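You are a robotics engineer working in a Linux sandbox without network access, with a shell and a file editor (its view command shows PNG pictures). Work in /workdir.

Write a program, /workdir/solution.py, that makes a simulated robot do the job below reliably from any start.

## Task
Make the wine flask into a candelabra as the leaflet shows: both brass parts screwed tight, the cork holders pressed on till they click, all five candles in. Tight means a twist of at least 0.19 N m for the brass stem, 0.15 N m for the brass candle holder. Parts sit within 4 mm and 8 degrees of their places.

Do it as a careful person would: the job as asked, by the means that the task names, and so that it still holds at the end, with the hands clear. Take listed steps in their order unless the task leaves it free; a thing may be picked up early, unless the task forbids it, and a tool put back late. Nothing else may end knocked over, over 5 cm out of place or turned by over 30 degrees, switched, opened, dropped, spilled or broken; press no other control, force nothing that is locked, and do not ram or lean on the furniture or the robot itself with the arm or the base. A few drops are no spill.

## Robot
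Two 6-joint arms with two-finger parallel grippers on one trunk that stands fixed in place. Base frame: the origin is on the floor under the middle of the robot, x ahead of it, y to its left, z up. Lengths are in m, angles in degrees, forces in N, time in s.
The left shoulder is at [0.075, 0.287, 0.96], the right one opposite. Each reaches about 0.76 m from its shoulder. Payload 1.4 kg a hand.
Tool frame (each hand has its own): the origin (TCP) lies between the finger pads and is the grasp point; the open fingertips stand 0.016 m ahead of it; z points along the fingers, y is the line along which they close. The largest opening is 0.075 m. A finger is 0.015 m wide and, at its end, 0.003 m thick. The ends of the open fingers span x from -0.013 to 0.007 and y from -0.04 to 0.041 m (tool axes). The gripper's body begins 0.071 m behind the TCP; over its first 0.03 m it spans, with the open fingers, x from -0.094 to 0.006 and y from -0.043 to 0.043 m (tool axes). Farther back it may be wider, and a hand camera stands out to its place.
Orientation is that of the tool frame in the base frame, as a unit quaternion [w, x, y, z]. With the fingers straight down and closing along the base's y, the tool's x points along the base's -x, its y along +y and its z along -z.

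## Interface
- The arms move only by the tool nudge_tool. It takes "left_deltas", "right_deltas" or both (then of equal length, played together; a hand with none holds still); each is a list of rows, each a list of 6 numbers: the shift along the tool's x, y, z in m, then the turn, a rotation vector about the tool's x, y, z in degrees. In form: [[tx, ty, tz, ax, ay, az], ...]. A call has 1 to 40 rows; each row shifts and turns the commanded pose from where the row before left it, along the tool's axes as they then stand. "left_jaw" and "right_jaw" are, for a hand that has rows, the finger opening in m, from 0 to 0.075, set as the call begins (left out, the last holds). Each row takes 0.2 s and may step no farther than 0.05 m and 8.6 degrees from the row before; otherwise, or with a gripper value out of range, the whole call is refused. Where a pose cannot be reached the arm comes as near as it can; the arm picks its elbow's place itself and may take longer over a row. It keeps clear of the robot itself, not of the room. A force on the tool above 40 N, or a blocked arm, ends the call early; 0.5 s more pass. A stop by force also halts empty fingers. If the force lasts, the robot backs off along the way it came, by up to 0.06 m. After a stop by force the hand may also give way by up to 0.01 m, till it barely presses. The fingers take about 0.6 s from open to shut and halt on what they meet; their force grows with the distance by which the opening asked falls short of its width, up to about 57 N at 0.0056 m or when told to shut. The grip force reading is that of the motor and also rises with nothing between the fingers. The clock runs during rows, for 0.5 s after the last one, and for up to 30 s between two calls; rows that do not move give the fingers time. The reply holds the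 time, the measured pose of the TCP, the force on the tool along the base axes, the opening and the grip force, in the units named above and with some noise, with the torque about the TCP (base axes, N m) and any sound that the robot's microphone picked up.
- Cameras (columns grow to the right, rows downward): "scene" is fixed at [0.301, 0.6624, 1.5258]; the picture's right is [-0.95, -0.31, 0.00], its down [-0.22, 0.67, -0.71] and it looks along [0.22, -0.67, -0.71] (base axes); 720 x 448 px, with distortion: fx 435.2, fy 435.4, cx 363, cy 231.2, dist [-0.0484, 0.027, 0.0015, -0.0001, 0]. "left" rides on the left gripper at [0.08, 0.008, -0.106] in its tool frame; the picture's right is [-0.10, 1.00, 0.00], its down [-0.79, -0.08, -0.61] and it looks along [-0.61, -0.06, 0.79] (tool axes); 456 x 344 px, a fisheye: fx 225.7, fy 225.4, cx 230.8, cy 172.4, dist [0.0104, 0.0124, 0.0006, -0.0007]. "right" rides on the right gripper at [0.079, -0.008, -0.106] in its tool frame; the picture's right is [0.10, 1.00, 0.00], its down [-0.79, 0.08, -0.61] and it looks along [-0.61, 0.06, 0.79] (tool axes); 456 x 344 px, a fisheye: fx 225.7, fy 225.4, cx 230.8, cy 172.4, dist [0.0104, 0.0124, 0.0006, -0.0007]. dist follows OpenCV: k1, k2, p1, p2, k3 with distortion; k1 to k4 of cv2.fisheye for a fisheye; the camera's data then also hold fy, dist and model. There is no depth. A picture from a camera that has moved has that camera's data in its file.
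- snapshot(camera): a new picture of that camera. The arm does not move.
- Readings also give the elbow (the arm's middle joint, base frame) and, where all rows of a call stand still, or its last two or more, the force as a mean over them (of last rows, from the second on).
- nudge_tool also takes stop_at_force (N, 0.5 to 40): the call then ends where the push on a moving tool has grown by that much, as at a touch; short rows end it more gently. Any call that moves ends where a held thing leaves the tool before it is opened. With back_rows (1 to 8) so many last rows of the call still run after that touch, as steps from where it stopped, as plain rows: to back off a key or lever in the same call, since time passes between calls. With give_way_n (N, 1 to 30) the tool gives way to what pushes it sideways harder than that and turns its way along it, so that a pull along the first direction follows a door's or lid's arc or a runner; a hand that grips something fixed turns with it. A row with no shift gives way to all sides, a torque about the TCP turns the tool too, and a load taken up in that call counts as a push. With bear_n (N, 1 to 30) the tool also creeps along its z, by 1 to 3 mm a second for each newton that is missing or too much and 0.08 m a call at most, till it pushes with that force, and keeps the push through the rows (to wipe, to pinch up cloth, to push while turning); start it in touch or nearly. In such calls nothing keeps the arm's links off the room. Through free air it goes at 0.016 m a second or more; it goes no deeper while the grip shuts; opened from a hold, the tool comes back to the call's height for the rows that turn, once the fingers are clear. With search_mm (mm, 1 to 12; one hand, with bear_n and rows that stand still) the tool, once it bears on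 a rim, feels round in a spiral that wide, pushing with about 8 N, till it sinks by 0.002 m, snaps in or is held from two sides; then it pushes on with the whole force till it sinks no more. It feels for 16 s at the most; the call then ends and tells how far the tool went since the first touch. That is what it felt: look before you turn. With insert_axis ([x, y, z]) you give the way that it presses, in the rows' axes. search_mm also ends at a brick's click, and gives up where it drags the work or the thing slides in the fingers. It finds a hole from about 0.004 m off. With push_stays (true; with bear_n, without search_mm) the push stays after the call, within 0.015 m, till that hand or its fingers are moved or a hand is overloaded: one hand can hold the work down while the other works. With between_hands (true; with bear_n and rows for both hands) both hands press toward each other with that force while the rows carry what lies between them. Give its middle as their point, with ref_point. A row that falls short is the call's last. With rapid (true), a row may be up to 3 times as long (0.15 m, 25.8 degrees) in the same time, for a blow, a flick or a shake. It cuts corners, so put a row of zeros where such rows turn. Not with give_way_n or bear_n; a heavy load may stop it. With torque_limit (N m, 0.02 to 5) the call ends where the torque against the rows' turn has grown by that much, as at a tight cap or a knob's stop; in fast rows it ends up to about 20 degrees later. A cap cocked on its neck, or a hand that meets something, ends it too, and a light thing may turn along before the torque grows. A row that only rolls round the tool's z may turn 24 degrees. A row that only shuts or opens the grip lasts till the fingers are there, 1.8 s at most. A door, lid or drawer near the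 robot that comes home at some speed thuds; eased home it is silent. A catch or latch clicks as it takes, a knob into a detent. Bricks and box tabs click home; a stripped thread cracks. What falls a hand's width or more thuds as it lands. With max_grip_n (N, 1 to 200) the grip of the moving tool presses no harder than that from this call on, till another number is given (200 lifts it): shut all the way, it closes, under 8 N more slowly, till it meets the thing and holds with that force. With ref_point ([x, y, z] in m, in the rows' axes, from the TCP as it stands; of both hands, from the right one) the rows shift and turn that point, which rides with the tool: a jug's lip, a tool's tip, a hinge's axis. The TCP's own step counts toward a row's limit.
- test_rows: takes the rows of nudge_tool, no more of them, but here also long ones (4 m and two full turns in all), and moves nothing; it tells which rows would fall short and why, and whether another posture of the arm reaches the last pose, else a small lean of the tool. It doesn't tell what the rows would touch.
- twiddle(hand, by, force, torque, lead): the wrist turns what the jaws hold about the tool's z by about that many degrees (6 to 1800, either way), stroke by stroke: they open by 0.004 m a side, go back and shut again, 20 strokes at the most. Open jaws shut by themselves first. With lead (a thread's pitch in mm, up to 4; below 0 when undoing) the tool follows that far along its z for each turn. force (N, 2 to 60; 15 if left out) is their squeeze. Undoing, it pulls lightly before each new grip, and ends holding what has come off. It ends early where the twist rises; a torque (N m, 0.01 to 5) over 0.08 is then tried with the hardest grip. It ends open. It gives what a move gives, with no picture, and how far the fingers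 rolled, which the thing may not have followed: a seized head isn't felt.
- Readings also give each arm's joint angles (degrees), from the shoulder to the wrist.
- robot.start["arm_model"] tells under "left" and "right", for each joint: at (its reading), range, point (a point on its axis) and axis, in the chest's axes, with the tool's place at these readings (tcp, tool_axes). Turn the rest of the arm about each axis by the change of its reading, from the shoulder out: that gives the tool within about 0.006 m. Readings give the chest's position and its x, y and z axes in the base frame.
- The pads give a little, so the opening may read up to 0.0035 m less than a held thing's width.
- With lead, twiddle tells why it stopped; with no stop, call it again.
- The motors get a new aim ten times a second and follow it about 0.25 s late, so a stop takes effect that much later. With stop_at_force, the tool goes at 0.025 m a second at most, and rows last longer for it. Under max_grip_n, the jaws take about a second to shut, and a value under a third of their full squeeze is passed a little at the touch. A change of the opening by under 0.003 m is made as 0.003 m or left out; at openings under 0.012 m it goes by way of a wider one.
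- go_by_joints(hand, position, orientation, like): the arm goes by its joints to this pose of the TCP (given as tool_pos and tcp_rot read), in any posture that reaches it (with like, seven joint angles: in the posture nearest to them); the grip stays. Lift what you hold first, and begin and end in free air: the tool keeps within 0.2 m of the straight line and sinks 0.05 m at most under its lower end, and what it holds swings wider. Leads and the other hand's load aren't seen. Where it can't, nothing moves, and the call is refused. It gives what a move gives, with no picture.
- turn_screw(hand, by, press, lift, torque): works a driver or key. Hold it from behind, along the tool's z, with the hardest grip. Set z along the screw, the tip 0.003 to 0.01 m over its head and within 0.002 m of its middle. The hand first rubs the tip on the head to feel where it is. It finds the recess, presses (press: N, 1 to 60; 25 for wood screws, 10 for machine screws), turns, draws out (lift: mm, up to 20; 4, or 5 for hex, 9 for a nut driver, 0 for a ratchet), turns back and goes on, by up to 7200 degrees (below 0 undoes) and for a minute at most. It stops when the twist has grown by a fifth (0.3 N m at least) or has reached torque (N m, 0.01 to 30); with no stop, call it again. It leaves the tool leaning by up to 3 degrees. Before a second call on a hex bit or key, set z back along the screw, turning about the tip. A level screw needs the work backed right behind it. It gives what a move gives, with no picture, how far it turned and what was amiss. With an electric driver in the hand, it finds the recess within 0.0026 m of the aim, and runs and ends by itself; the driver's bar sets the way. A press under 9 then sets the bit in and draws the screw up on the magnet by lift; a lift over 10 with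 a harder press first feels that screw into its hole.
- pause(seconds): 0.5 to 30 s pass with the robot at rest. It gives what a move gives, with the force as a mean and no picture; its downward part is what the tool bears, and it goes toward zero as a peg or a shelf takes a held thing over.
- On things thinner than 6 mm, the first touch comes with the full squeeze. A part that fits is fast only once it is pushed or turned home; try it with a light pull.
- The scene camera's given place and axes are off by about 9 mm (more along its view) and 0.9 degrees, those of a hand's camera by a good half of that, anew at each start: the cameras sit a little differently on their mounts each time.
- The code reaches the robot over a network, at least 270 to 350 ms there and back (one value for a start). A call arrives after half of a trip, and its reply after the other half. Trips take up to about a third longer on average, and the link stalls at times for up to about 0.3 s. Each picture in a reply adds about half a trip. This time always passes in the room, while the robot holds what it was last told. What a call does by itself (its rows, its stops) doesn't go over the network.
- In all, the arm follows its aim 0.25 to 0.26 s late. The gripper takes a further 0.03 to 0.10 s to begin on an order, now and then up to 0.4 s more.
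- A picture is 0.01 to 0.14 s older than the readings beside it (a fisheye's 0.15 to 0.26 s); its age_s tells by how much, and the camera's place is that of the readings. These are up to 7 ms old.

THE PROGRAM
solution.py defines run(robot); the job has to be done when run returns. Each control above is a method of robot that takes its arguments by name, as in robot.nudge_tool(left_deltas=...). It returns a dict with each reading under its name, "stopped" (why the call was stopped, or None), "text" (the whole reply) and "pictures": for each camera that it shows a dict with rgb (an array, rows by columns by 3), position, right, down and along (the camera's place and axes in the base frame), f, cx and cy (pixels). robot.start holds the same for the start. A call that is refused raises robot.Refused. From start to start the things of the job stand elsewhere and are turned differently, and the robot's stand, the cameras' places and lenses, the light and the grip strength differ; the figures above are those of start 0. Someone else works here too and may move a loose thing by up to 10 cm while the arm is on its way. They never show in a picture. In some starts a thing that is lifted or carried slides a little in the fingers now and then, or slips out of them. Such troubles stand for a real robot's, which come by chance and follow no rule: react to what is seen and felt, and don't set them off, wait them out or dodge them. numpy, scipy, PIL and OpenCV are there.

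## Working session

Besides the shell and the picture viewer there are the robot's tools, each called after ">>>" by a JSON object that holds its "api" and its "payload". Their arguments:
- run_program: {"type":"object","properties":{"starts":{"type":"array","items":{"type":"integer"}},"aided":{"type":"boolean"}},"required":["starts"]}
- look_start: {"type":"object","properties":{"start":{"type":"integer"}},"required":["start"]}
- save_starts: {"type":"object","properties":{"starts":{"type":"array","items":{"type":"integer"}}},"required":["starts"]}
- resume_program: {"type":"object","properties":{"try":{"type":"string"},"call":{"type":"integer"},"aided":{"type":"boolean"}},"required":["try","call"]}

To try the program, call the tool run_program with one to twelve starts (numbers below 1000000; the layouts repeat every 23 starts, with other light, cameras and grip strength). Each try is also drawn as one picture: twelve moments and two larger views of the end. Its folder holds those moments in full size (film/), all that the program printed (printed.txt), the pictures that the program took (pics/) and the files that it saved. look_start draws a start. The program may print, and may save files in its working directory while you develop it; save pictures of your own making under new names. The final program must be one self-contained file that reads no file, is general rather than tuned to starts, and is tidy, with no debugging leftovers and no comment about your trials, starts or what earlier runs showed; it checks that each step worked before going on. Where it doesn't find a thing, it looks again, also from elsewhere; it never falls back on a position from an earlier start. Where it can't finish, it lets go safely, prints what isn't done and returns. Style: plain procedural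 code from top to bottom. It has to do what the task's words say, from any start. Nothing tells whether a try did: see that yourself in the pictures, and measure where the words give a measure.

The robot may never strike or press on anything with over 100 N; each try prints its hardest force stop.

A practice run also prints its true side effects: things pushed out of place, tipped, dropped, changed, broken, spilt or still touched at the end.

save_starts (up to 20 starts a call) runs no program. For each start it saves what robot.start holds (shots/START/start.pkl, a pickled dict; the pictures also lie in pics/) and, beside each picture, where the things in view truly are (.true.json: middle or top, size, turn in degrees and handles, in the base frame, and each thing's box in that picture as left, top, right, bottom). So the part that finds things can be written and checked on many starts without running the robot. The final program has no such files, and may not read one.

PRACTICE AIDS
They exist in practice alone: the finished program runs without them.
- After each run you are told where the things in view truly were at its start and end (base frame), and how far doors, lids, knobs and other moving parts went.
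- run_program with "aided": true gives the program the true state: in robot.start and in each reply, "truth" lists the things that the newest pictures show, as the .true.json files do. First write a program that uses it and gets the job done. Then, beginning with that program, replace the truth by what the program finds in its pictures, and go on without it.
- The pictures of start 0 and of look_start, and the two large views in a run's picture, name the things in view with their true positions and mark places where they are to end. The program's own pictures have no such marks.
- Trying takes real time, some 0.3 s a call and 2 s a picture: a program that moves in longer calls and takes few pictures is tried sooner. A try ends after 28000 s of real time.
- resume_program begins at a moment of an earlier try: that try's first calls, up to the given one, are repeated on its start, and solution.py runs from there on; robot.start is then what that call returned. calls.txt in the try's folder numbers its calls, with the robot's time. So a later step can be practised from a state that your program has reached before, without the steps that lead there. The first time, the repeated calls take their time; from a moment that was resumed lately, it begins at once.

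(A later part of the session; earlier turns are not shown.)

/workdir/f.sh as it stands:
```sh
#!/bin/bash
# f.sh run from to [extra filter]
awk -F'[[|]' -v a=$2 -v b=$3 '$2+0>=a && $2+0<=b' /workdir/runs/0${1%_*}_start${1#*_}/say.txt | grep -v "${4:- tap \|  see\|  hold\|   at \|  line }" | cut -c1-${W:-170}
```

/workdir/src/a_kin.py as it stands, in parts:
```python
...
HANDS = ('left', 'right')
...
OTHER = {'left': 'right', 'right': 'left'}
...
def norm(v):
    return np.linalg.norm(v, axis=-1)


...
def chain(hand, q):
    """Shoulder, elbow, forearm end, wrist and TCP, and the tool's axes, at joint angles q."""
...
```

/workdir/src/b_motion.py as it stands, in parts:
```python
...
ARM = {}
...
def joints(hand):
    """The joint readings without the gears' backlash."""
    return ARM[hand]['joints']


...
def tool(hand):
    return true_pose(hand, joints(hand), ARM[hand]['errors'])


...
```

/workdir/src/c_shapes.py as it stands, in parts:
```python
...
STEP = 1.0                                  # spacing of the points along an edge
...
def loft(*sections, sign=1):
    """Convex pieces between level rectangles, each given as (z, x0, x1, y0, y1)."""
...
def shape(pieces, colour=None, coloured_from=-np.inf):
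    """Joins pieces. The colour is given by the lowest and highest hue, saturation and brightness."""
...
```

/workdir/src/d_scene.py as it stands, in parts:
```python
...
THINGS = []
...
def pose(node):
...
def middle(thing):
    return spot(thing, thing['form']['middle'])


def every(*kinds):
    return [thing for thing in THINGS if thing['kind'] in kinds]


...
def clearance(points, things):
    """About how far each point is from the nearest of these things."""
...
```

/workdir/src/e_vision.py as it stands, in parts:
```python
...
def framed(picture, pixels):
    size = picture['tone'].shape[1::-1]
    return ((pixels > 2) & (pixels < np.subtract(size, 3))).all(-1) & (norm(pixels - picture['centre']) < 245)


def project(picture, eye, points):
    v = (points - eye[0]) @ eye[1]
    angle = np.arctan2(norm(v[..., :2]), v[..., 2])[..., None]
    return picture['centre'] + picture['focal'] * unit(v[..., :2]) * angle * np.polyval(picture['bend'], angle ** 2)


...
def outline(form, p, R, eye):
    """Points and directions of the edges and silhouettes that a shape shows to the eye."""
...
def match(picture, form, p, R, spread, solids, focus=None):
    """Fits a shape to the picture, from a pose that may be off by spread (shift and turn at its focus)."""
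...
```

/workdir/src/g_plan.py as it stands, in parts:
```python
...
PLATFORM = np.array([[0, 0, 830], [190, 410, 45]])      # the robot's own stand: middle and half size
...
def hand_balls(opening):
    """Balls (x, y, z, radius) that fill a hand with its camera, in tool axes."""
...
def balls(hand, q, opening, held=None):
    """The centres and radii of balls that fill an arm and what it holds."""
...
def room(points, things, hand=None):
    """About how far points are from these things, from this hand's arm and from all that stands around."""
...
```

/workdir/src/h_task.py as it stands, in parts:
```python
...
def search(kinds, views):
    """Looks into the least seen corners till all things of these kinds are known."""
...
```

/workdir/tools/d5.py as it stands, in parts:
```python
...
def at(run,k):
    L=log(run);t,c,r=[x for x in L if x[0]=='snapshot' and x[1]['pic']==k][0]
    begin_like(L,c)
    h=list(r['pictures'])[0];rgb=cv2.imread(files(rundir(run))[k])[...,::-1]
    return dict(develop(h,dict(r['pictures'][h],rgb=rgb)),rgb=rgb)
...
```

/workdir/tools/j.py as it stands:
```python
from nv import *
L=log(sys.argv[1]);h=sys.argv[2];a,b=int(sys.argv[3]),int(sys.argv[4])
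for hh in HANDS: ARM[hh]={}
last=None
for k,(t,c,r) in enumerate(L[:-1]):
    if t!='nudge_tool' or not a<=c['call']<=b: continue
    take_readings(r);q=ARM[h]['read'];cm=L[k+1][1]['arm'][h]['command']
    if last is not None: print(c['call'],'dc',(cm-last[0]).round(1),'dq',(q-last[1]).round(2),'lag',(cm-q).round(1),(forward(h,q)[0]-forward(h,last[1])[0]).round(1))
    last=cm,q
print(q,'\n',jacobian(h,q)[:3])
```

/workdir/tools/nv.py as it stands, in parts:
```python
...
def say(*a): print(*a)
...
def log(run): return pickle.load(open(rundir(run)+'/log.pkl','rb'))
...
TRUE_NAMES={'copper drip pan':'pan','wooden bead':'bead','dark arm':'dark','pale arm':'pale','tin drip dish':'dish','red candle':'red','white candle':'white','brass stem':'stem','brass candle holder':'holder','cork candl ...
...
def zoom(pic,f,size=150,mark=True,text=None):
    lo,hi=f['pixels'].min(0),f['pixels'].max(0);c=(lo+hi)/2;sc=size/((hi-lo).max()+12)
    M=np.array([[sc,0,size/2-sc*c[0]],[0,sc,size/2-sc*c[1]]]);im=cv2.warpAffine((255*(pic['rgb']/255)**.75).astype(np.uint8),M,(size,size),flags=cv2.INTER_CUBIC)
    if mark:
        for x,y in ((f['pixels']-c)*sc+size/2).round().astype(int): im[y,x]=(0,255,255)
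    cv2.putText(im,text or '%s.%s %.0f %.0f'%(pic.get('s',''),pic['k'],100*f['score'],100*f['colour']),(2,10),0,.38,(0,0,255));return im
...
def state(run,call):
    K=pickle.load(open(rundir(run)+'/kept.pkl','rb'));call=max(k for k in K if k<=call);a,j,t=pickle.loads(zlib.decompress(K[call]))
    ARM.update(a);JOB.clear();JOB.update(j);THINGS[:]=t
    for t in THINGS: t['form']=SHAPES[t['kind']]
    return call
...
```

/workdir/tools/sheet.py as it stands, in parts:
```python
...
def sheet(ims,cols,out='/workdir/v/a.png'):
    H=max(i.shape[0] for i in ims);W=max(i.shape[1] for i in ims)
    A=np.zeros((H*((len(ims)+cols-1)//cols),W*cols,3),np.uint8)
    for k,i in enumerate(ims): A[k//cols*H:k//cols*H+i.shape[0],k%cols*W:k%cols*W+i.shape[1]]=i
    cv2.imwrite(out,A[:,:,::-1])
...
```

View /workdir/v/a.png

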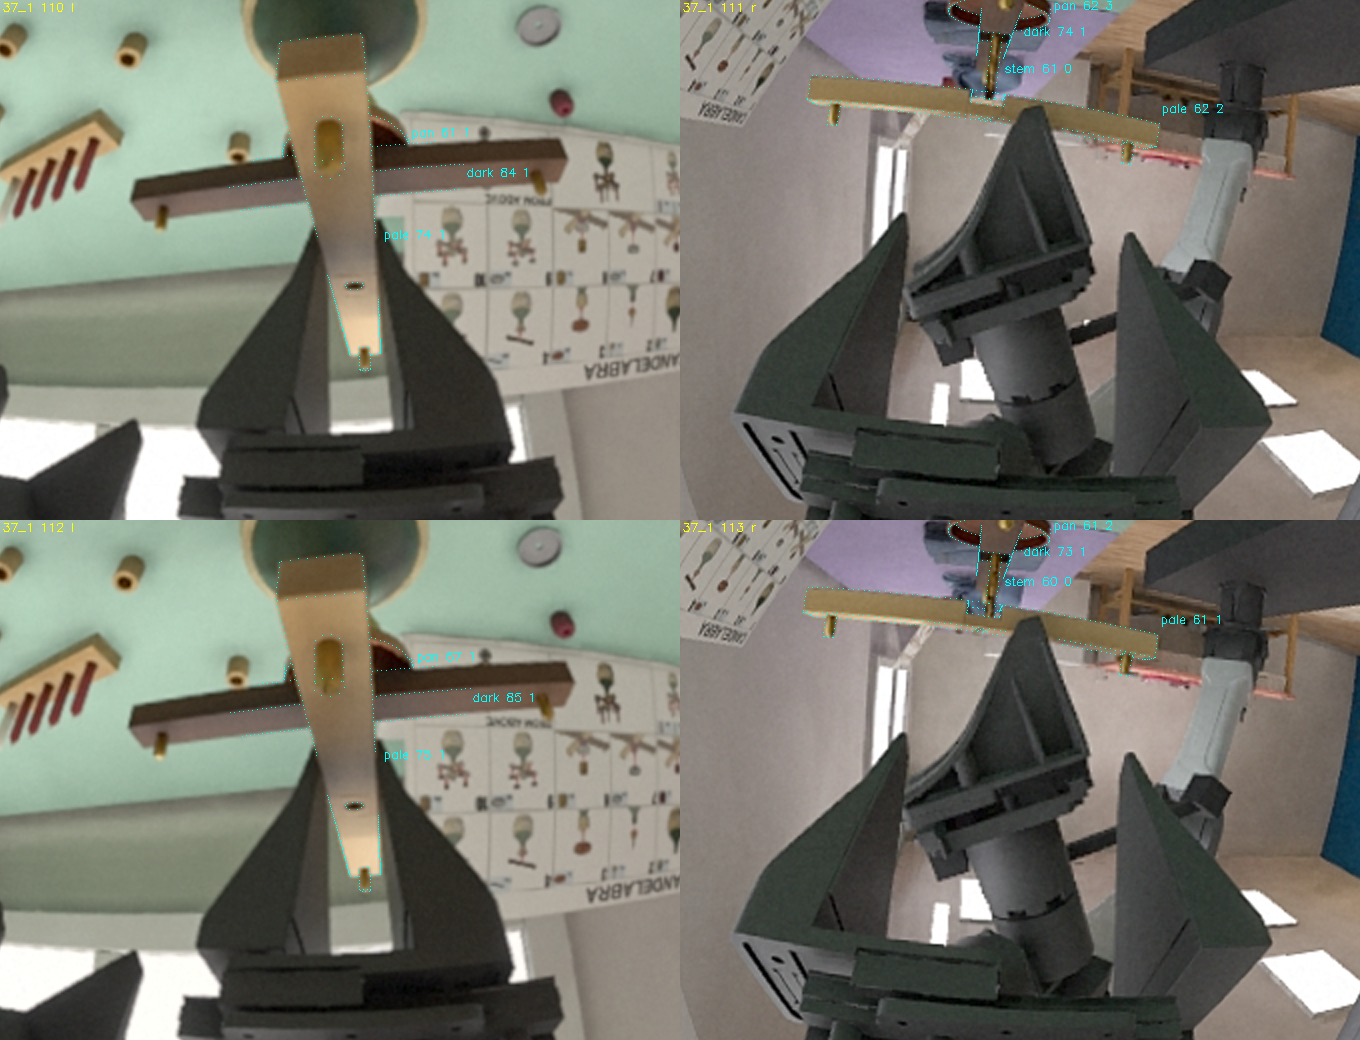

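```bash
cd /workdir && cat tools/d5.py; cat > tools/tr.py <<'E'
# tr.py run pic0 pic1 kinds : truth of kinds at these pictures
from nv import *
L=log(sys.argv[1]);a,b=int(sys.argv[2]),int(sys.argv[3]);kinds=sys.argv[4].split(',')
for t,c,r in L:
    if t=='snapshot' and a<=c['pic']<=b:
        print(c['call'],c['pic'],*['%s %s %s'%(TRUE_NAMES[x['name']],np.array(x['centre'])*1e3,{k:v for k,v in x.items() if k in('turn','tilt','lean','turn_deg')} or '') for x in r.get('truth') or [] if TRUE_NAMES.get(x['name']) in kinds])
        last=r
if len(sys.argv)>5: print(last['truth'][:3])
E
./py tools/tr.py 37_1 111 111 pale,stem,dark v; for p in 117 123 131 137 143; do ./py tools/tr.py 37_1 $p $p pale,stem,dark; done
```

```text
from nv import *
from w import files
def at(run,k):
    L=log(run);t,c,r=[x for x in L if x[0]=='snapshot' and x[1]['pic']==k][0]
    begin_like(L,c)
    h=list(r['pictures'])[0];rgb=cv2.imread(files(rundir(run))[k])[...,::-1]
    return dict(develop(h,dict(r['pictures'][h],rgb=rgb)),rgb=rgb)
def begin_like(L,c):
    things,cams=pickle.loads(c['things'])
    for h in HANDS:
        a=c['arm'][h];ARM[h]=dict(a,opening=float(a['opening']),held=None,camera=dict(parent=h,p=cams[h][0],R=cams[h][1]))
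ims=[]
for run,k in eval(sys.argv[1]):
    pic=at(run,k);o=OTHER[pic['hand']];eye=pose(pic['camera']);p,R=pose(ARM[o]['camera'])
    form=shape(loft((-23,-21,21,-21,21),(0,-21,21,-21,21)))
    px=project(pic,eye,outline(form,p,R,eye[0])[0])
    ims.append(zoom(dict(pic,k=k),dict(pixels=np.r_[px,[px.min(0)-8,px.max(0)+8]]),300,text='%s %d'%(run,k)))
sheet(ims,6)
341 111 dark [414.   0. 969.] {'tilt': 0} pale [ 415.    0. 1017.] {'tilt': 2} stem [413.   1. 965.] {'tilt': 0}
[{'name': 'copper drip pan', 'centre': [0.414, 0.001, 0.951], 'size': [0.058, 0.058, 0.01], 'yaw': 87.0, 'tilt': 0, 'foot_top_z': [0.946, 0.956]}, {'name': 'wooden bead', 'centre': [0.568, 0.228, 0.752], 'size': [0.026, 0.026, 0.024], 'yaw': 129.0, 'tilt': 0, 'foot_top_z': [0.74, 0.764]}, {'name': 'dark arm', 'centre': [0.414, 0.0, 0.969], 'size': [0.2, 0.018, 0.026], 'yaw': 90.0, 'tilt': 0, 'foot_top_z': [0.956, 0.982]}]
357 117 dark [414.   0. 969.] {'tilt': 0} pale [ 415.    0. 1014.] {'tilt': 3} stem [413.   1. 965.] {'tilt': 0}
372 123 dark [414.   0. 969.] {'tilt': 0} pale [ 416.    0. 1015.] {'tilt': 3} stem [413.   1. 965.] {'tilt': 0}
392 131 dark [414.   0. 969.] {'tilt': 0} pale [ 415.    1. 1017.] {'tilt': 2} stem [413.   1. 965.] {'tilt': 0}
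404 137 dark [414.   0. 969.] {'tilt': 0} pale [ 415.    0. 1016.] {'tilt': 3} stem [413.   1. 965.] {'tilt': 0}
417 143 dark [414.   0. 969.] {'tilt': 0} pale [ 417.    0. 1014.] {'tilt': 2} stem [413.   1. 965.] {'tilt': 0}
```

```bash
cd /workdir && ./f.sh 37_0 373 490 | cut -c1-120 | head -40; ./f.sh 37_16 333 470 | cut -c1-120 | head -40
```

```text
[373|118]   ON dark r 0.58 0.91 0.92 False [ 0.2 -0.2 -0.1] 1.30
[373|118] STEP put the pale arm across it
[373|118] bring pale 6.33
[373|118] fetch pale left [487. 316. 753.] pitch 30.00
[383|121]   got 17.00 [-0.3  0.4  0.4]
[386|122]   watch 4.70 251.00
[400|128]   wiggle [ 0.6  0.  -0.7]
[403|130]   DIP pale 0 [-0.1 -0.2 -0.2] [-0.3  1.9  0.9 -1.3 -0.2 -0.2]
[413|134]   wiggle [-0.2 -0.2 -0.8]
[416|136]   DIP pale 1 [-0.4 -0.3 -0.4] [-0.3  1.8  0.6 -1.1  0.  -0.1]
[435|144]   wiggle [ 0.3 -0.2 -0.9]
[438|146]   DIP pale 2 [ 0.  -0.4 -0.1] [-0.3  1.9  0.4 -0.8  0.  -0.2]
[439|146]   watch 4.78 253.00
[448|150]   wiggle [ 0.2  1.  -0.6]
[451|152]   DIP pale 3 [-0.1  0.8 -0. ] [-0.3  1.7  0.7 -1.   0.1 -0.2]
[468|158]   DIP pale 4 [-1.1  1.2 -7.4] [-0.3  0.7  0.3 -0.8  0.2 -0.2]
[471|160]   skew -0.11 [-1.3 -0.4 -0.8]
[481|164]   down [-0.7 -0.1  8.1]
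[485|166]   down [-0.6 -0.1  8.1]
[489|168]   down [-0.5 -0.1  8.2]
[489|168] TROUBLE the pale arm does not go down
[333|100]   ON dark r 0.71 0.85 0.97 False [-0.2  0.1 -0.2] 0.20
[333|100] STEP put the pale arm across it
[333|100] bring pale 8.87
[333|100] fetch pale left [508. 293. 753.] pitch 30.00
[343|103]   got 16.70 [-0.6  0.1  1.8]
[346|104]   watch 4.41 236.00
[368|110]   wiggle [ 0.7  0.2 -0.3]
[371|112]   DIP pale 0 [ 0.3 -0.1  0.1] [ 0.1  2.  -0.6 -0.6 -0.   0.1]
[376|114]   wiggle [ 0.5  0.  -0.8]
[379|116]   DIP pale 1 [ 0.1 -0.1  0.1] [ 0.1  2.  -0.3 -0.8 -0.   0.1]
[405|122]   wiggle [ 0.5 -0.5 -0.1]
[408|124]   DIP pale 2 [ 0.1 -0.4  0.3] [-0.   2.1 -0.6 -0.3 -0.1  0.1]
[409|124]   watch 4.53 252.00
[428|132]   wiggle [ 1.3 -0.3  0.4]
[431|134]   DIP pale 3 [ 2.8 -2.   1.1] [ 0.1  1.9 -0.4  0.  -0.1  0.1]
[439|138]   wiggle [-0.1  0.1 -0.4]
[442|140]   DIP pale 4 [-0.4  1.1 -5.7] [ 0.   1.3 -0.4 -1.   0.   0.1]
[445|142]   skew -0.22 [-1.4  0.1 -1.7]
[453|146]   skew -0.10 [-1.6 -0.1 -1.5]
[462|150]   down [-0.4 -0.   7.3]
[466|152]   down [-0.1  0.   7.4]
[470|154]   down [0.  0.  7.3]
[470|154] TROUBLE the pale arm does not go down
```

```bash
cd /workdir && cat > tools/st.py <<'E'
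# st.py run : dips needed by kind, and calls by step
import sys,glob,re,collections,numpy as np
D=collections.defaultdict(list);C=collections.defaultdict(list)
for f in sorted(sum([glob.glob('/workdir/runs/0%s_*/say.txt'%r) for r in sys.argv[1:]],[])):
    last=None;step=None
    for l in open(f):
        m=re.search(r'DIP (\w+) (\d)',l)
        if m:
            if m[2]=='0': D[m[1]].append(1)
            else: D[m[1]][-1]=int(m[2])+1
        m=re.match(r'\[(\d+)\|(\d+)\] STEP (.*)',l)
        if m:
            if step: C[step[0]].append(int(m[1])-step[1])
            step=m[3],int(m[1])
for k,v in D.items(): print(k,''.join(map(str,v)))
print('; '.join('%s %d/%d'%(k[-18:],np.median(v),max(v)) for k,v in C.items()))
E
./py tools/st.py 37; for s in 9 13; do grep -A12 "DIP pale" runs/037_start$s/say.txt | grep -E "DIP|skew|down" | cut -c1-100;  grep -A30 "skew" runs/037_start$s/say.txt | grep -E " skew|down" | sed -n 4,8p; done; ./py tools/j.py 37_0 left 466 489
```

```text
stem 1111111
pan 1111111
dark 1111111
pale 52216666666152615551111166666661
bead 1111
dish 11111121111116112111
holder 1141
cork 121111111
red 21
flask within reach 89/143; lay out the parts 0/109;  the brass stem on 40/60; e brass stem tight 62/69;  the copper pan on 44/73; ut the dark arm on 58/93; pale arm across it 227/523; put the bead on 43/77; iddle drip dish on 43/60; he brass holder on 49/128; brass holder tight 164/194; where the pegs are 5/6; drip dish on a peg 43/340;  holder onto a peg 71/140
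[410|130]   DIP pale 0 [-0.5  0.5 -7.5] [ 0.   1.2 -0.8 -0.1  0.   0.3]
[415|132]   skew 0.77 [-1.4  0.3 -5.2]
[415|132]   skew 0.77 [-1.4  0.3 -5.2]
[418|134]   skew 0.14 [-1.5 -0.3  0.4]
[426|138]   down [-0.6  0.2  7.3]
[468|156]   down [-0.4 -0.5  1.3]
[528|174]   down [ 0.1 -1.4  0.9]
[318|96]   DIP pale 0 [-0.4  1.2 -6.7] [-0.1  0.5  0.7 -1.3 -0.6 -0. ]
[322|98]   skew -0.45 [-0.5  0.1  1.5]
[322|98]   skew -0.45 [-0.5  0.1  1.5]
[334|102]   down [-1.7  0.9  1.5]
[381|120]   down [-0.6 -0.4  0.2]
[412|134]   down [ 0.7 -0.4  0.8]
[451|150]   down [-0.6  0.1 -0.1]
469 dc [ 0.7 -3.3  5.7 -4.8  0.   1. ] dq [ 0.26 -0.44  4.39 -3.59  0.03  0.2 ] lag [ 0.1 -2.2  1.6 -1.9  0.2  0.6] [ -1.4  -1.3 -16.4]
472 dc [ 0.   4.7  0.   0.   0.  -0. ] dq [ 0.1   1.05  0.56 -0.32  0.06  0.01] lag [-0.   1.5  1.  -1.6  0.1  0.6] [-0.5 -0.3 -9.8]
473 dc [0.  0.4 0.  0.  0.  0. ] dq [ 0.02  0.01  0.01 -0.   -0.    0.01] lag [-0.   1.8  1.  -1.6  0.1  0.6] [-0.1 -0.1 -0.1]
474 dc [0.  0.4 0.  0.  0.  0. ] dq [ 0.09  0.06 -0.01  0.    0.2  -0.02] lag [-0.1  2.2  1.  -1.6 -0.1  0.6] [-0.  -0.1 -0.2]
475 dc [0. 0. 0. 0. 0. 0.] dq [-0.1   0.07 -0.01 -0.04  0.15  0.04] lag [-0.   2.1  1.1 -1.6 -0.3  0.6] [ 1.   0.6 -0.3]
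478 dc [ 0.  -0.1  0.   0.   0.  -0. ] dq [ 0.19 -0.03  0.03 -0.03  0.08 -0.02] lag [-0.2  2.1  1.  -1.5 -0.3  0.6] [-0.8 -0.8  0.1]
479 dc [0. 0. 0. 0. 0. 0.] dq [-0.    0.04 -0.04  0.03 -0.    0.  ] lag [-0.2  2.   1.1 -1.6 -0.3  0.6] [ 0.  -0.  -0.1]
482 dc [ 0.  0.  0.  0.  0. -0.] dq [ 0.01 -0.04  0.05 -0.04  0.03  0.  ] lag [-0.2  2.1  1.  -1.5 -0.4  0.6] [-0.   0.   0.1]
483 dc [0. 0. 0. 0. 0. 0.] dq [-0.13  0.03 -0.07  0.03 -0.03 -0.01] lag [-0.1  2.   1.1 -1.6 -0.3  0.6] [0.7 0.5 0.1]
486 dc [ 0.  0.  0.  0.  0. -0.] dq [ 0.01 -0.01  0.01  0.01 -0.    0.  ] lag [-0.1  2.   1.1 -1.6 -0.3  0.6] [-0.1 -0.   0. ]
487 dc [0. 0. 0. 0. 0. 0.] dq [-0.    0.02 -0.01 -0.02  0.    0.  ] lag [-0.1  2.   1.1 -1.5 -0.3  0.6] [ 0.1 -0.1 -0.1]
[ 50.41  27.    70.1   69.01 114.49  45.22] 
 [[-5.16  0.29 -2.33 -2.66  2.1  -0.01]
 [-5.19 -0.35  2.82  3.21  1.96 -0.76]
 [ 0.   -6.94 -4.85 -0.47  0.69 -0.09]]
```

```bash
cd /workdir && ./f.sh 37_15 60 82 | cut -c1-130 | tail -5; W=260 ./f.sh 37_15 140 200 " tap " | head -40; W=260 ./f.sh 37_15 275 284;  ./f.sh 37_14 110 130 " tap "; ./py tools/tr.py 37_14 30 42 stem | grep stem | cut -c1-60
```

```text
[66|20]   got 22.70 [ 0.9 -0.2  0.9]
[68|21] put cork [ 535. -320.  740.]
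[77|24] shift dish 8.64 12
[77|24] fetch dish left [559. -26. 745.] pitch 40.00
[81|25] TROUBLE the drip dish is not where it was
[141|44]   hold r 0.62 2 False [ 7.9  0.2 25.2] [-0.51  0.03 -0.86]
[141|44] put cork [ 465. -335.  740.]
[143|45]   hold r 0.70 4 False [ 7.8  0.2 25.6] [-0.54  0.02 -0.84]
[145|46]   hold r 0.73 1 False [ 7.7  0.2 25.6] [-0.54  0.01 -0.84]
[150|47] fetch flask right [ 454. -159.  841.] pitch 25.00
[153|48]   at 50 [ 1.7 -2.1 50.7] moved [0.  0.1 0. ]
[155|49]   at 20 [ 1.4  0.8 20.7] moved [0.  0.1 0. ]
[157|50]   at 0.30 [-0.2  0.7  0.9] moved [0. 0. 0.]
[158|50]   got 31.50 [0.3 0.2 0.9]
[160|51]   hold r 0.74 3 False [ 70.8   0.6 162.1] [-0.41 -0.   -0.91]
[160|51] put flask [410. -10. 740.]
[161|51] TEXT ['stopped in row 14 (right hand): the held thing left the tool; the commanded pose is now the measured one']
[162|51] TROUBLE the right arm was stopped: stopped in row 14 (right hand): the held thing left the tool; the commanded pose is now the measured one
[166|52] CLEARING the flask slipped out of the fingers
[170|53] search ['flask'] [ 470. -125.  740.]
[173|54] search ['flask'] [420.   0. 740.]
[176|55] search ['flask'] [470. 100. 740.]
[179|56] search ['flask'] [ 655. -145.  740.]
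[182|57] search ['flask'] [555. 125. 740.]
[185|58] search ['flask'] [495. 185. 740.]
[188|59] search ['flask'] [ 640. -155.  740.]
[191|60] search ['flask'] [ 600. -245.  740.]
[194|61] search ['flask'] [285.  30. 740.]
[197|62] search ['flask'] [540.  75. 740.]
[200|63] TROUBLE the flask was not found
[275|84] search ['flask'] [420. 185. 740.]
[278|85] search ['flask'] [290. 305. 740.]
[281|86] search ['flask'] [ 350. -175.  740.]
[282|86] TEXT ['stops so far: 1, the hardest at 40 N', 'stopped in row 19 (right hand): the force on the tool passed its limit at 40 N (the readings are from after the stop); the commanded pose is now the measured one']
[283|86] TEXT ['stops so far: 1, the hardest at 40 N']
[283|86] TROUBLE the right arm was stopped: stopped in row 19 (right hand): the force on the tool passed its limit at 40 N (the readings are from after the stop); the commanded pose is now the measured one
[284|86] TEXT ['stops so far: 1, the hardest at 40 N']
[111|36]   hold r 0.72 1 False [ 71.2   0.4 161.2] [-0.42 -0.   -0.91]
[111|36] put flask [400. -10. 740.]
[113|37]   hold r 0.72 3 False [ 70.6   0.3 161.4] [-0.42 -0.   -0.91]
[115|38]   hold r 0.73 1 False [ 70.4   0.3 161.4] [-0.41 -0.   -0.91]
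[123|39] STEP lay out the parts
[123|39] STEP put the brass stem on
[123|39] bring stem 9.93
[123|39] fetch stem left [468. 304. 758.] pitch 45.00
[127|40] TROUBLE the brass stem is not where it was
91 30 stem [476. 312. 803.] {'tilt': 89}
93 31 stem [476. 313. 764.] {'tilt': 89}
98 32 stem [470. 311. 753.] {'tilt': 104}
102 33 stem [470. 311. 753.] {'tilt': 104}
104 34 stem [470. 311. 753.] {'tilt': 104}
106 35 stem [470. 311. 753.] {'tilt': 104}
111 36 stem [470. 311. 753.] {'tilt': 104}
113 37 stem [470. 311. 753.] {'tilt': 104}
115 38 stem [470. 311. 753.] {'tilt': 104}
123 39 stem [470. 311. 753.] {'tilt': 104}
127 40 stem [470. 311. 753.] {'tilt': 104}
134 41 stem [470. 311. 753.] {'tilt': 104}
137 42 stem [470. 311. 753.] {'tilt': 104}
```

```bash
cd /workdir && ./py tools/w.py "37_15:25,52,53,54,57,64" 1 3
```

```text
(no output)
```

View /workdir/v/a.png

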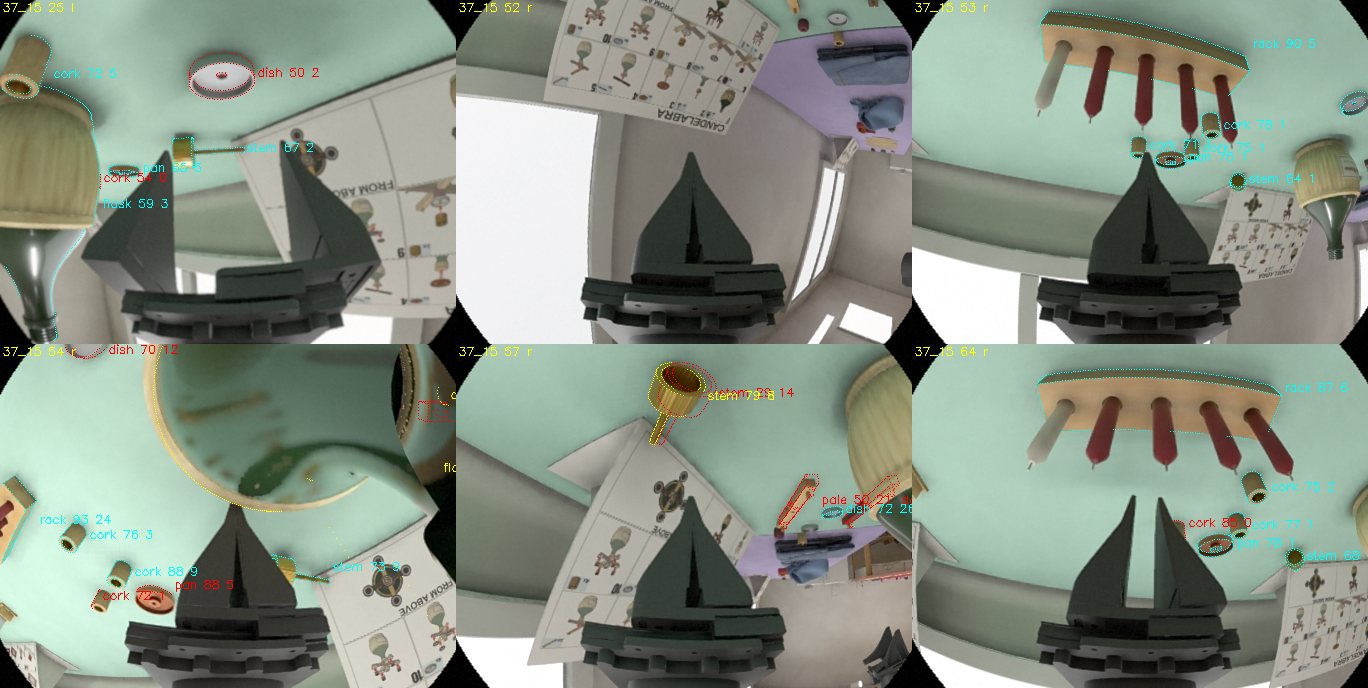

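```bash
cd /workdir && python3 - <<'E'
import glob,re,numpy as np
for f in sorted(glob.glob('runs/03[4-7]_*/say.txt')):
    k=None
    for l in open(f):
        if ' fetch ' in l: k=l.split()[2]
        m=re.search(r'moved \[(.*)\]',l)
        if m and np.linalg.norm(np.array(m[1].split(),float))>4: print(f[5:-8],k,l.strip()[:90])
E
./f.sh 37_22 96 123 " tap " | cut -c1-110; ./py tools/tr.py 37_22 31 36 dish | sed "s/{'tilt': \([0-9]*\)}/\1/g; s/dish//g"; ./f.sh 37_9 262 279 " tap " | grep -v "see\|ON"| cut -c1-110; W=300 ./f.sh 37_22 478 484;  W=300 ./f.sh 37_16 950 956
```

```text
[97|31] shift dish 16.06 12
[97|31] fetch dish left [220. -45. 745.] pitch 25.00
[100|32]   at 50 [-0.2  2.5 49. ] moved [-0.   0.1  0. ]
[102|33]   at 20 [ 0.7  0.1 20.2] moved [ 0.1 -0.1  0. ]
[103|33] TEXT ['the left forearm leant on something, up to 9 N']
[104|34]   at 0.30 [ 0.9 -0.3 10.5] moved [ 0. -0.  0.]
[105|34] TEXT ['the left forearm leant on something, up to 11 N']
[106|34] TEXT ['the left forearm leant on something, up to 11 N']
[107|34] TEXT ['the left forearm leant on something, up to 13 N']
[108|34] TEXT ['the left forearm leant on something, up to 13 N']
[108|34]   got 0.00 [ 1.2 -0.5  9.7]
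[109|34] TEXT ['the left forearm leant on something, up to 13 N']
[110|34] TEXT ['the left forearm leant on something, up to 9 N']
[111|34] TEXT ['the left forearm leant on something, up to 9 N']
[111|34] TROUBLE the drip dish was not caught
[117|34] search ['dish'] [235. -45. 740.]
[120|35] site [400. -10. 740.] from [ 409. -101.  740.]
[120|35] shift dish 16.41 12
[120|35] fetch dish right [220. -46. 744.] pitch 25.00
[123|36] TROUBLE the drip dish is not where it was
97 31  [411. 370. 744.] 0  [227. -45. 744.] 0  [328. 340. 744.] 0  [601. 230. 744.] 0  [236. 188. 744.] 0
100 32  [411. 370. 744.] 0  [227. -45. 744.] 0  [328. 340. 744.] 0  [601. 230. 744.] 0  [236. 188. 744.] 0
102 33  [411. 370. 744.] 0  [227. -45. 744.] 0  [328. 340. 744.] 0  [601. 230. 744.] 0  [236. 188. 744.] 0
104 34  [411. 370. 744.] 0  [227. -45. 744.] 0  [328. 340. 744.] 0  [601. 230. 744.] 0  [236. 188. 744.] 0
119 35  [411. 370. 744.] 0  [227. -45. 744.] 0  [328. 340. 744.] 0  [601. 230. 744.] 0  [236. 188. 744.] 0
123 36  [411. 370. 744.] 0  [ 246. -134.  744.] 0  [328. 340. 744.] 0  [601. 230. 744.] 0  [236. 188. 744.] 0
[262|80]   hold r 0.62 4 False [ 4.5 -0.5 18.5] [-0.64  0.   -0.77]
[262|80]   down [ 0.1 -0.9  1.7]
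[267|82] STEP put the dark arm on
[267|82] shift dark 22.25 17
[267|82] fetch dark left [607. 230. 753.] pitch 30.00
[271|83]   at 50 [-1.3 -3.5 57. ] moved [-0.  0. -0.]
[273|84]   at 20 [ 1.6 -0.9 21.9] moved [ 0. -0.  0.]
[275|85]   at 0.30 [-0.4  0.2 -0.7] moved [ 0.  0. -0.]
[276|85]   got 0.00 [-0.3  3.2 -2.2]
[279|85] TROUBLE the dark arm was not caught
[483|138] TEXT ['right hand out of reach, approached as far as the arm can: row 1 (row 1: the arm would meet the other arm; short by 0.003 m and 0.0 degrees)']
[484|138] TROUBLE the right arm was stopped: it fell short
[953|351]   skew 0.03 [-2.4  1.4 -2.9]
[955|351] TEXT ['left hand out of reach, approached as far as the arm can: row 1 (row 1: the arm would meet the other arm; short by 0.004 m and 1.0 degrees)']
[956|351] TROUBLE the left arm was stopped: it fell short
```

```bash
cd /workdir && cat > tools/g1.py <<'E'
from nv import *
def setat(L,call):
    t,c,r=[x for x in L[1:] if x[1]['call']==call+1][0]
    for h in HANDS:
        a=c['arm'][h];ARM[h]=dict(a,opening=float(a['opening']),held=None)
if __name__=='__main__':
  L=log('37_22')
  for call in (102,103,107):
    setat(L,call);c,r=balls('left',joints('left'),68);d=norm((abs(c-PLATFORM[0])-PLATFORM[1]).clip(0))-r
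    i=np.argsort(d)[:5];print(call,joints('left'),[(k,c[k].round(),d[k].round()) for k in i]);print(np.array(chain('left',joints('left'))[0]).round().tolist(),ARM['left']['errors'][:6],ARM['left']['errors'][18:23])
  for run,call in (('37_22',483),('37_16',955)):
    setat(log(run),call);(a,ra),(b,rb)=[balls(h,ARM[h]['command'],ARM[h]['opening']) for h in HANDS];d=cdist(a,b)-ra[:,None]-rb;i=np.unravel_index(d.argmin(),d.shape);print(d.min(),i,np.r_[np.zeros((11,4)),hand_balls(20)][list(i)])
    (a,ra),(b,rb)=[balls(h,joints(h),ARM[h]['opening']) for h in HANDS];print((cdist(a,b)-ra[:,None]-rb).min())
    for h in HANDS: ARM[h]['errors']*=0
    (a,ra),(b,rb)=[balls(h,ARM[h]['command'],ARM[h]['opening']) for h in HANDS];print((cdist(a,b)-ra[:,None]-rb).min())
E
./py tools/g1.py; grep -h "TEXT" runs/03[4-7]*/say.txt | cut -d' ' -f3- | sed 's/[0-9.]\+/N/g' | cut -c1-110 | sort | uniq -c | sort -rn | head -12; ./py tools/w.py "37_22:-34,-35,36" 1 3
```

```text
102 [48.1  47.83 92.45 47.66 64.24 67.14] [(np.int64(0), array([ 73., 285., 960.]), np.float64(15.0)), (np.int64(40), array([206., -12., 778.]), np.float64(16.0)), (np.int64(46), array([210., -10., 786.]), np.float64(17.0)), (np.int64(36), array([203., -14., 771.]), np.float64(18.0)), (np.int64(52), array([214.,  -7., 795.]), np.float64(20.0))]
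[[73.0, 285.0, 960.0], [204.0, 139.0, 1137.0], [339.0, -11.0, 987.0], [333.0, -4.0, 914.0], [228.0, -50.0, 785.0]] [ 0.46  0.77 -0.05  0.65  1.14  0.75] [-1.82  2.06  0.57  0.16 -1.12]
103 [48.23 49.34 92.45 46.01 64.24 67.32] [(np.int64(0), array([ 73., 285., 960.]), np.float64(15.0)), (np.int64(28), array([193., -47., 911.]), np.float64(18.0)), (np.int64(27), array([200., -63., 911.]), np.float64(19.0)), (np.int64(46), array([210., -11., 775.]), np.float64(20.0)), (np.int64(52), array([214.,  -8., 784.]), np.float64(20.0))]
[[73.0, 285.0, 960.0], [207.0, 136.0, 1132.0], [339.0, -12.0, 977.0], [332.0, -5.0, 903.0], [228.0, -52.0, 775.0]] [ 0.46  0.77 -0.05  0.65  1.14  0.75] [-1.82  2.06  0.57  0.16 -1.12]
107 [48.23 49.45 92.44 45.86 64.29 67.43] [(np.int64(0), array([ 73., 285., 960.]), np.float64(15.0)), (np.int64(28), array([194., -46., 911.]), np.float64(18.0)), (np.int64(27), array([201., -63., 911.]), np.float64(19.0)), (np.int64(46), array([210., -10., 775.]), np.float64(20.0)), (np.int64(52), array([214.,  -8., 784.]), np.float64(21.0))]
[[73.0, 285.0, 960.0], [207.0, 135.0, 1132.0], [339.0, -13.0, 976.0], [332.0, -5.0, 903.0], [228.0, -52.0, 774.0]] [0.46 0.77 0.02 0.65 1.15 0.74] [-1.74  2.03  0.64  0.15 -1.1 ]
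45.17782980593137 (np.int64(47), np.int64(13)) [[-24.54 -13.47 -16.     3.41]
 [-86.    32.   -80.    22.  ]]
51.746540756645345
38.69132180288193
49.726925123229044 (np.int64(17), np.int64(42)) [[-36.   -32.   -80.    22.  ]
 [-18.26  12.49  -6.     2.49]]
52.2971688533654
47.92843340285488
     35 ['stops so far: N, the hardest at N N']
      9 ['heard: snap']
      8 ['the left forearm leant on something, up to N N']
      3 ['the right forearm leant on something, up to N N']
      3 ['stopped in row N (right hand): the held thing left the tool; the commanded pose is now the measured one']
      2 ['left hand out of reach, approached as far as the arm can: row N (row N: the arm would meet the other arm; sh
      1 ['stops so far: N, the hardest at N N', 'stopped in row N (right hand): the force on the tool passed its limit
      1 ['stops so far: N, the hardest at N N', 'stopped in row N (left hand): the force on the tool passed its limit 
      1 ['right hand out of reach, approached as far as the arm can: row N (row N: the arm would meet the other arm; s
```

View /workdir/v/a.png

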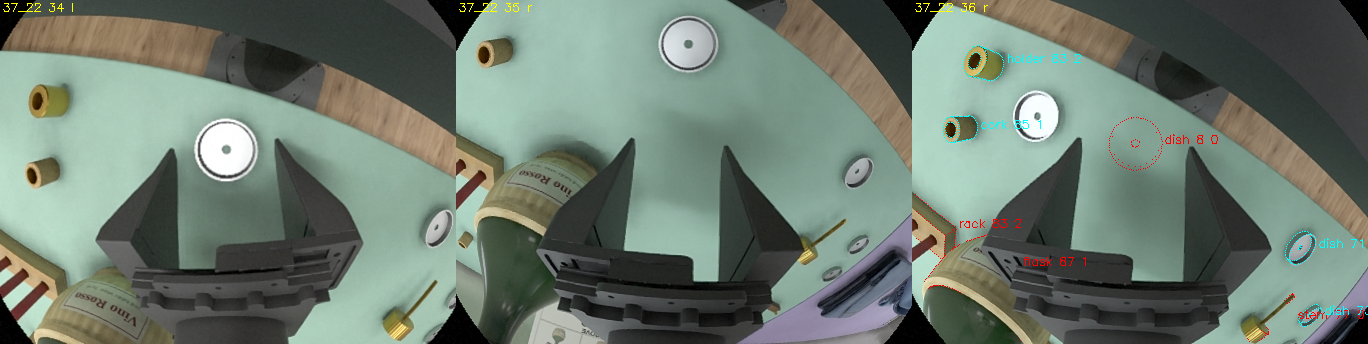

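```bash
cd /workdir && ./py tools/j.py 37_22 left 101 111; grep -B2 "leant" runs/03[4-7]*/say.txt | grep -v 037_start22 | cut -c1-150 | head; cat > /tmp/a.py <<'E'
import sys;sys.path.insert(0,'/workdir/tools')
from g1 import *
state('37_22',97);L=log('37_22');setat(L,107)
c,r=balls('left',joints('left'),68);d=room(c,THINGS)-r
for k in np.argsort(d)[:30]:
    if k<29: print(k,c[k].round(),r[k],d[k].round())
print([x[2]['text'] for x in L[1:] if x[1]['call']==107][0][:330])
E
./py /tmp/a.py
```

```text
103 dc [ 0.1  2.7  1.5 -2.9  1.5  0.1] dq [ 0.13  1.52 -0.01 -1.65  0.01  0.18] lag [ 0.3  2.6  0.2 -1.7  0.6  0.8] [  0.   -1.3 -10.7]
105 dc [0.  1.1 0.  0.  0.  0. ] dq [-0.02  0.09 -0.01 -0.06  0.07 -0.05] lag [ 0.4  3.6  0.3 -1.7  0.5  0.9] [ 0.2  0.2 -0.7]
106 dc [ 0. -0.  0.  0.  0.  0.] dq [ 0.01 -0.02  0.02 -0.03  0.02  0.07] lag [ 0.3  3.6  0.2 -1.6  0.5  0.8] [-0.  -0.1  0. ]
107 dc [ 0. -0.  0.  0.  0.  0.] dq [-0.02  0.03  0.   -0.06 -0.01  0.1 ] lag [ 0.4  3.6  0.2 -1.6  0.5  0.7] [ 0.2 -0.1 -0.2]
108 dc [0. 0. 0. 0. 0. 0.] dq [0. 0. 0. 0. 0. 0.] lag [ 0.4  3.6  0.2 -1.6  0.5  0.7] [0. 0. 0.]
109 dc [-0.4 -3.2 -1.   1.5 -0.7 -0.7] dq [-0.14 -0.22 -0.    0.18  0.   -0.07] lag [ 0.1  0.6 -0.8 -0.3 -0.2  0.1] [0.9 0.4 1.5]
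110 dc [0. 0. 0. 0. 0. 0.] dq [ 0.01 -0.01  0.01 -0.02  0.01  0.01] lag [ 0.1  0.6 -0.8 -0.3 -0.2  0.1] [-0.  -0.1  0. ]
111 dc [-0.8 -8.1 -2.4  9.1  0.  -1.1] dq [-0.45 -5.63 -2.23  8.24  0.04 -0.28] lag [-0.2 -1.9 -1.   0.6 -0.2 -0.7] [ 2.8  1.5 47.7]
[47.8  43.61 90.19 54.23 64.35 67.14] 
 [[-6.12 -1.61 -3.85 -2.37  1.53  0.28]
 [-2.99  1.77  4.24  2.61  1.75 -0.71]
 [ 0.   -6.19 -3.01  0.8  -1.88  0.03]]
--
runs/037_start3/say.txt-[122|39]   at 50 [-6.6 -2.4 54. ] moved [ 0.  0. -0.]
runs/037_start3/say.txt-[124|40]   at 20 [ 1.6 -0.9 21. ] moved [ 0.  0. -0.]
runs/037_start3/say.txt:[125|40] TEXT ['the right forearm leant on something, up to 11 N']
runs/037_start3/say.txt-[126|41]   at 0.30 [ 2.8 -3.3  5.5] moved [-0.  0. -0.]
runs/037_start3/say.txt:[127|41] TEXT ['the right forearm leant on something, up to 5 N']
runs/037_start3/say.txt-[127|41]     tap [-2.8  3.3]
runs/037_start3/say.txt-[128|41]     tap [-1.4  1.8]
runs/037_start3/say.txt:[129|41] TEXT ['the right forearm leant on something, up to 5 N']
4 [ 240.   98. 1093.] 80.0 10.0
11 [341. -32. 804.] 22.0 10.0
0 [ 73. 285. 960.] 70.0 15.0
3 [ 207.  135. 1132.] 75.0 15.0
28 [194. -46. 911.] 18.0 18.0
27 [201. -63. 911.] 18.0 19.0
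14 [320. -41. 815.] 22.0 21.0
26 [222. -45. 902.] 18.0 24.0
5 [ 273.   61. 1054.] 62.0 28.0
t: 284.8
left_tool_pos: [0.2276, -0.0523, 0.7737]
left_tcp_rot: [-0.223, -0.176, 0.957, -0.062]
left_force: [-2.8, 4.1, 6.2]
left_moment: [0.02, 0.14, -0.08]
left_opening: 0.0681
left_gripper_force: 0.1
left_joint angles: [48.4, 49.5, 0.0, 92.4, 45.8, 64.3, 67.5]
left_elbow: [0.2059, 0.1351, 1.1319]
right_tool_pos: [0.2585, -0.4
```

```bash
cd /workdir && cat > /tmp/a.py <<'E'
import sys;sys.path.insert(0,'/workdir/tools')
from g1 import *
for run,k,call,h in (('37_22',97,107,'left'),('37_3',122,127,'right')):
    state(run,k);L=log(run);setat(L,call);p,R=tool(h);print(run,ARM[h]['opening'],[x[2][h+'_force'] for x in L[1:] if x[1]['call']==call])
    c,r=balls(h,joints(h),ARM[h]['opening']);d=room(c,THINGS)-r
    print([(k,c[k].round(),d[k].round()) for k in np.argsort(d)[:40] if 5<k<29][:3])
    f=every('flask')[0];S=(f['p']+f['form']['skin']@f['R'].T-p)@R;i=norm(S-[-86,0,-85]).argsort()[:3];print(f['p'],S[i].round().tolist())
E
./py /tmp/a.py; cat > tools/d7.py <<'E'
import sys;a=sys.argv[1];sys.argv[1]='[]'
exec(open('/workdir/tools/d5.py').read().split('ims=[]')[0])
ims=[]
for run,k in eval(a):
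    pic=at(run,k);o=OTHER[pic['hand']];eye=pose(pic['camera']);p,R=tool(o)
    px=project(pic,eye,outline(shape(loft(*[(z,-108,11,-54,54) for z in(-102,-58)])),p,R,eye[0])[0]);px=px[framed(pic,px)]
    ims.append(zoom(dict(pic,k=k),dict(pixels=np.r_[px,[px.min(0)-12,px.max(0)+12]]),330,text='%s %d %.0f'%(run,k,ARM[o]['opening'])))
sheet(ims,4)
E
grep -h "DIP pan\|DIP dish" runs/037_start{1,9,13}/say.txt | head -8 | cut -c1-30;  ./py tools/d7.py "[('37_1',111),('37_1',79),('37_1',78),('37_9',76)]"
```

```text
37_22 68.1 [[-2.8, 4.1, 6.2]]
[(np.int64(11), array([341., -32., 804.]), np.float64(10.0)), (np.int64(28), array([194., -46., 911.]), np.float64(18.0)), (np.int64(27), array([201., -63., 911.]), np.float64(19.0))]
[ 409.11 -100.45  740.  ] [[-98.0, -62.0, -82.0], [-91.0, -64.0, -99.0], [-107.0, -64.0, -65.0]]
37_3 59.6 [[0.6, 0.0, 1.3]]
[(np.int64(10), array([ 363., -118.,  873.]), np.float64(15.0)), (np.int64(13), array([ 330., -140.,  778.]), np.float64(16.0)), (np.int64(12), array([ 360., -152.,  778.]), np.float64(16.0))]
[405.49 -15.05 740.  ] [[-134.0, 7.0, -148.0], [-148.0, 7.0, -135.0], [-164.0, 7.0, -123.0]]
[266|81]   DIP pan 0 [ 0.7  0.
[259|78]   DIP pan 0 [ 0.6 -0.
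[525|172]   DIP dish 0 [ 0.3 -
[768|221]   DIP dish 0 [ 1.1 -
[794|231]   DIP dish 1 [-0.4  
[853|249]   DIP dish 0 [ 0.1 -
[893|267]   DIP dish 0 [ 0.1  
[946|287]   DIP dish 0 [ 0.9 -
```

View /workdir/v/a.png

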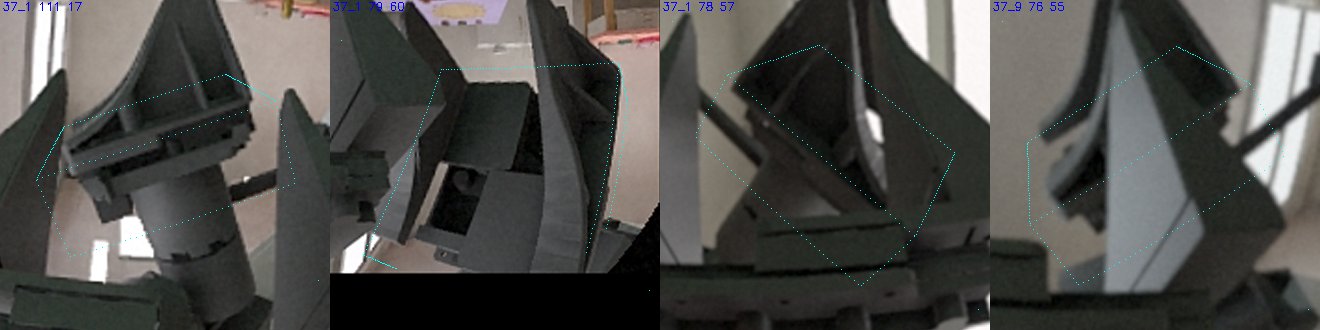

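```bash
cd /workdir && cat > /tmp/a.py <<'E'
import sys;sys.path.insert(0,'/workdir/tools')
from g1 import *
for run,k,call,h in (('37_3',122,127,'right'),):
    state(run,k);L=log(run);setat(L,call);p,R=tool(h);print(joints(h),np.array(chain(h,joints(h))[0]).round().tolist())
    c,r=balls(h,joints(h),ARM[h]['opening'])
    for t in THINGS:
        d=(clearance(c,[t])-r)[6:29]
        if d.min()<26: print(t['kind'],middle(t).round(),d.argmin()+6,d.min().round())
E
./py /tmp/a.py;./py tools/j.py 37_3 right 124 129 | head -4; ./f.sh 37_3 118 134 " tap \|TEXT" | cut -c1-100
```

```text
[ 30.95  50.13 102.75  54.95 114.26 -28.36] [[77.0, -290.0, 960.0], [251.0, -186.0, 1129.0], [393.0, -101.0, 939.0], [363.0, -118.0, 873.0], [321.0, -245.0, 765.0]]
stem [ 322. -237.  758.] 15 24.0
flask [405. -15. 841.] 10 15.0
cork [ 441. -155.  754.] 11 20.0
127 dc [-1.2 -2.1 -0.9  1.2 -1.3 -0.6] dq [-0.16 -0.2   0.01  0.09 -0.9  -0.07] lag [ 0.   0.3  0.1 -0.1  0.3  0.1] [-1.2  1.  -0.2]
128 dc [-0.2 -0.2  0.   0.1 -0.8 -0.1] dq [-0.09 -0.02  0.01 -0.04 -0.91 -0.02] lag [-0.   0.2  0.1  0.   0.4  0.1] [-1.5  1.3 -1.2]
129 dc [0.  2.6 0.  0.  0.  0. ] dq [-0.09  0.91  0.06 -0.18 -0.06  0.04] lag [0.1 1.9 0.  0.2 0.5 0. ] [-2.6 -1.8 -4.2]
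[ 30.6   50.99 102.86  54.76 113.26 -28.36] 
[119|38] STEP lay out the parts
[119|38] STEP put the brass stem on
[119|38] bring stem 6.38
[119|38] fetch stem right [ 322. -237.  758.] pitch 40.00
[122|39]   at 50 [-6.6 -2.4 54. ] moved [ 0.  0. -0.]
[124|40]   at 20 [ 1.6 -0.9 21. ] moved [ 0.  0. -0.]
[126|41]   at 0.30 [ 2.8 -3.3  5.5] moved [-0.  0. -0.]
[134|41]   got 35.20 [-0.1 -1.   2. ]
```

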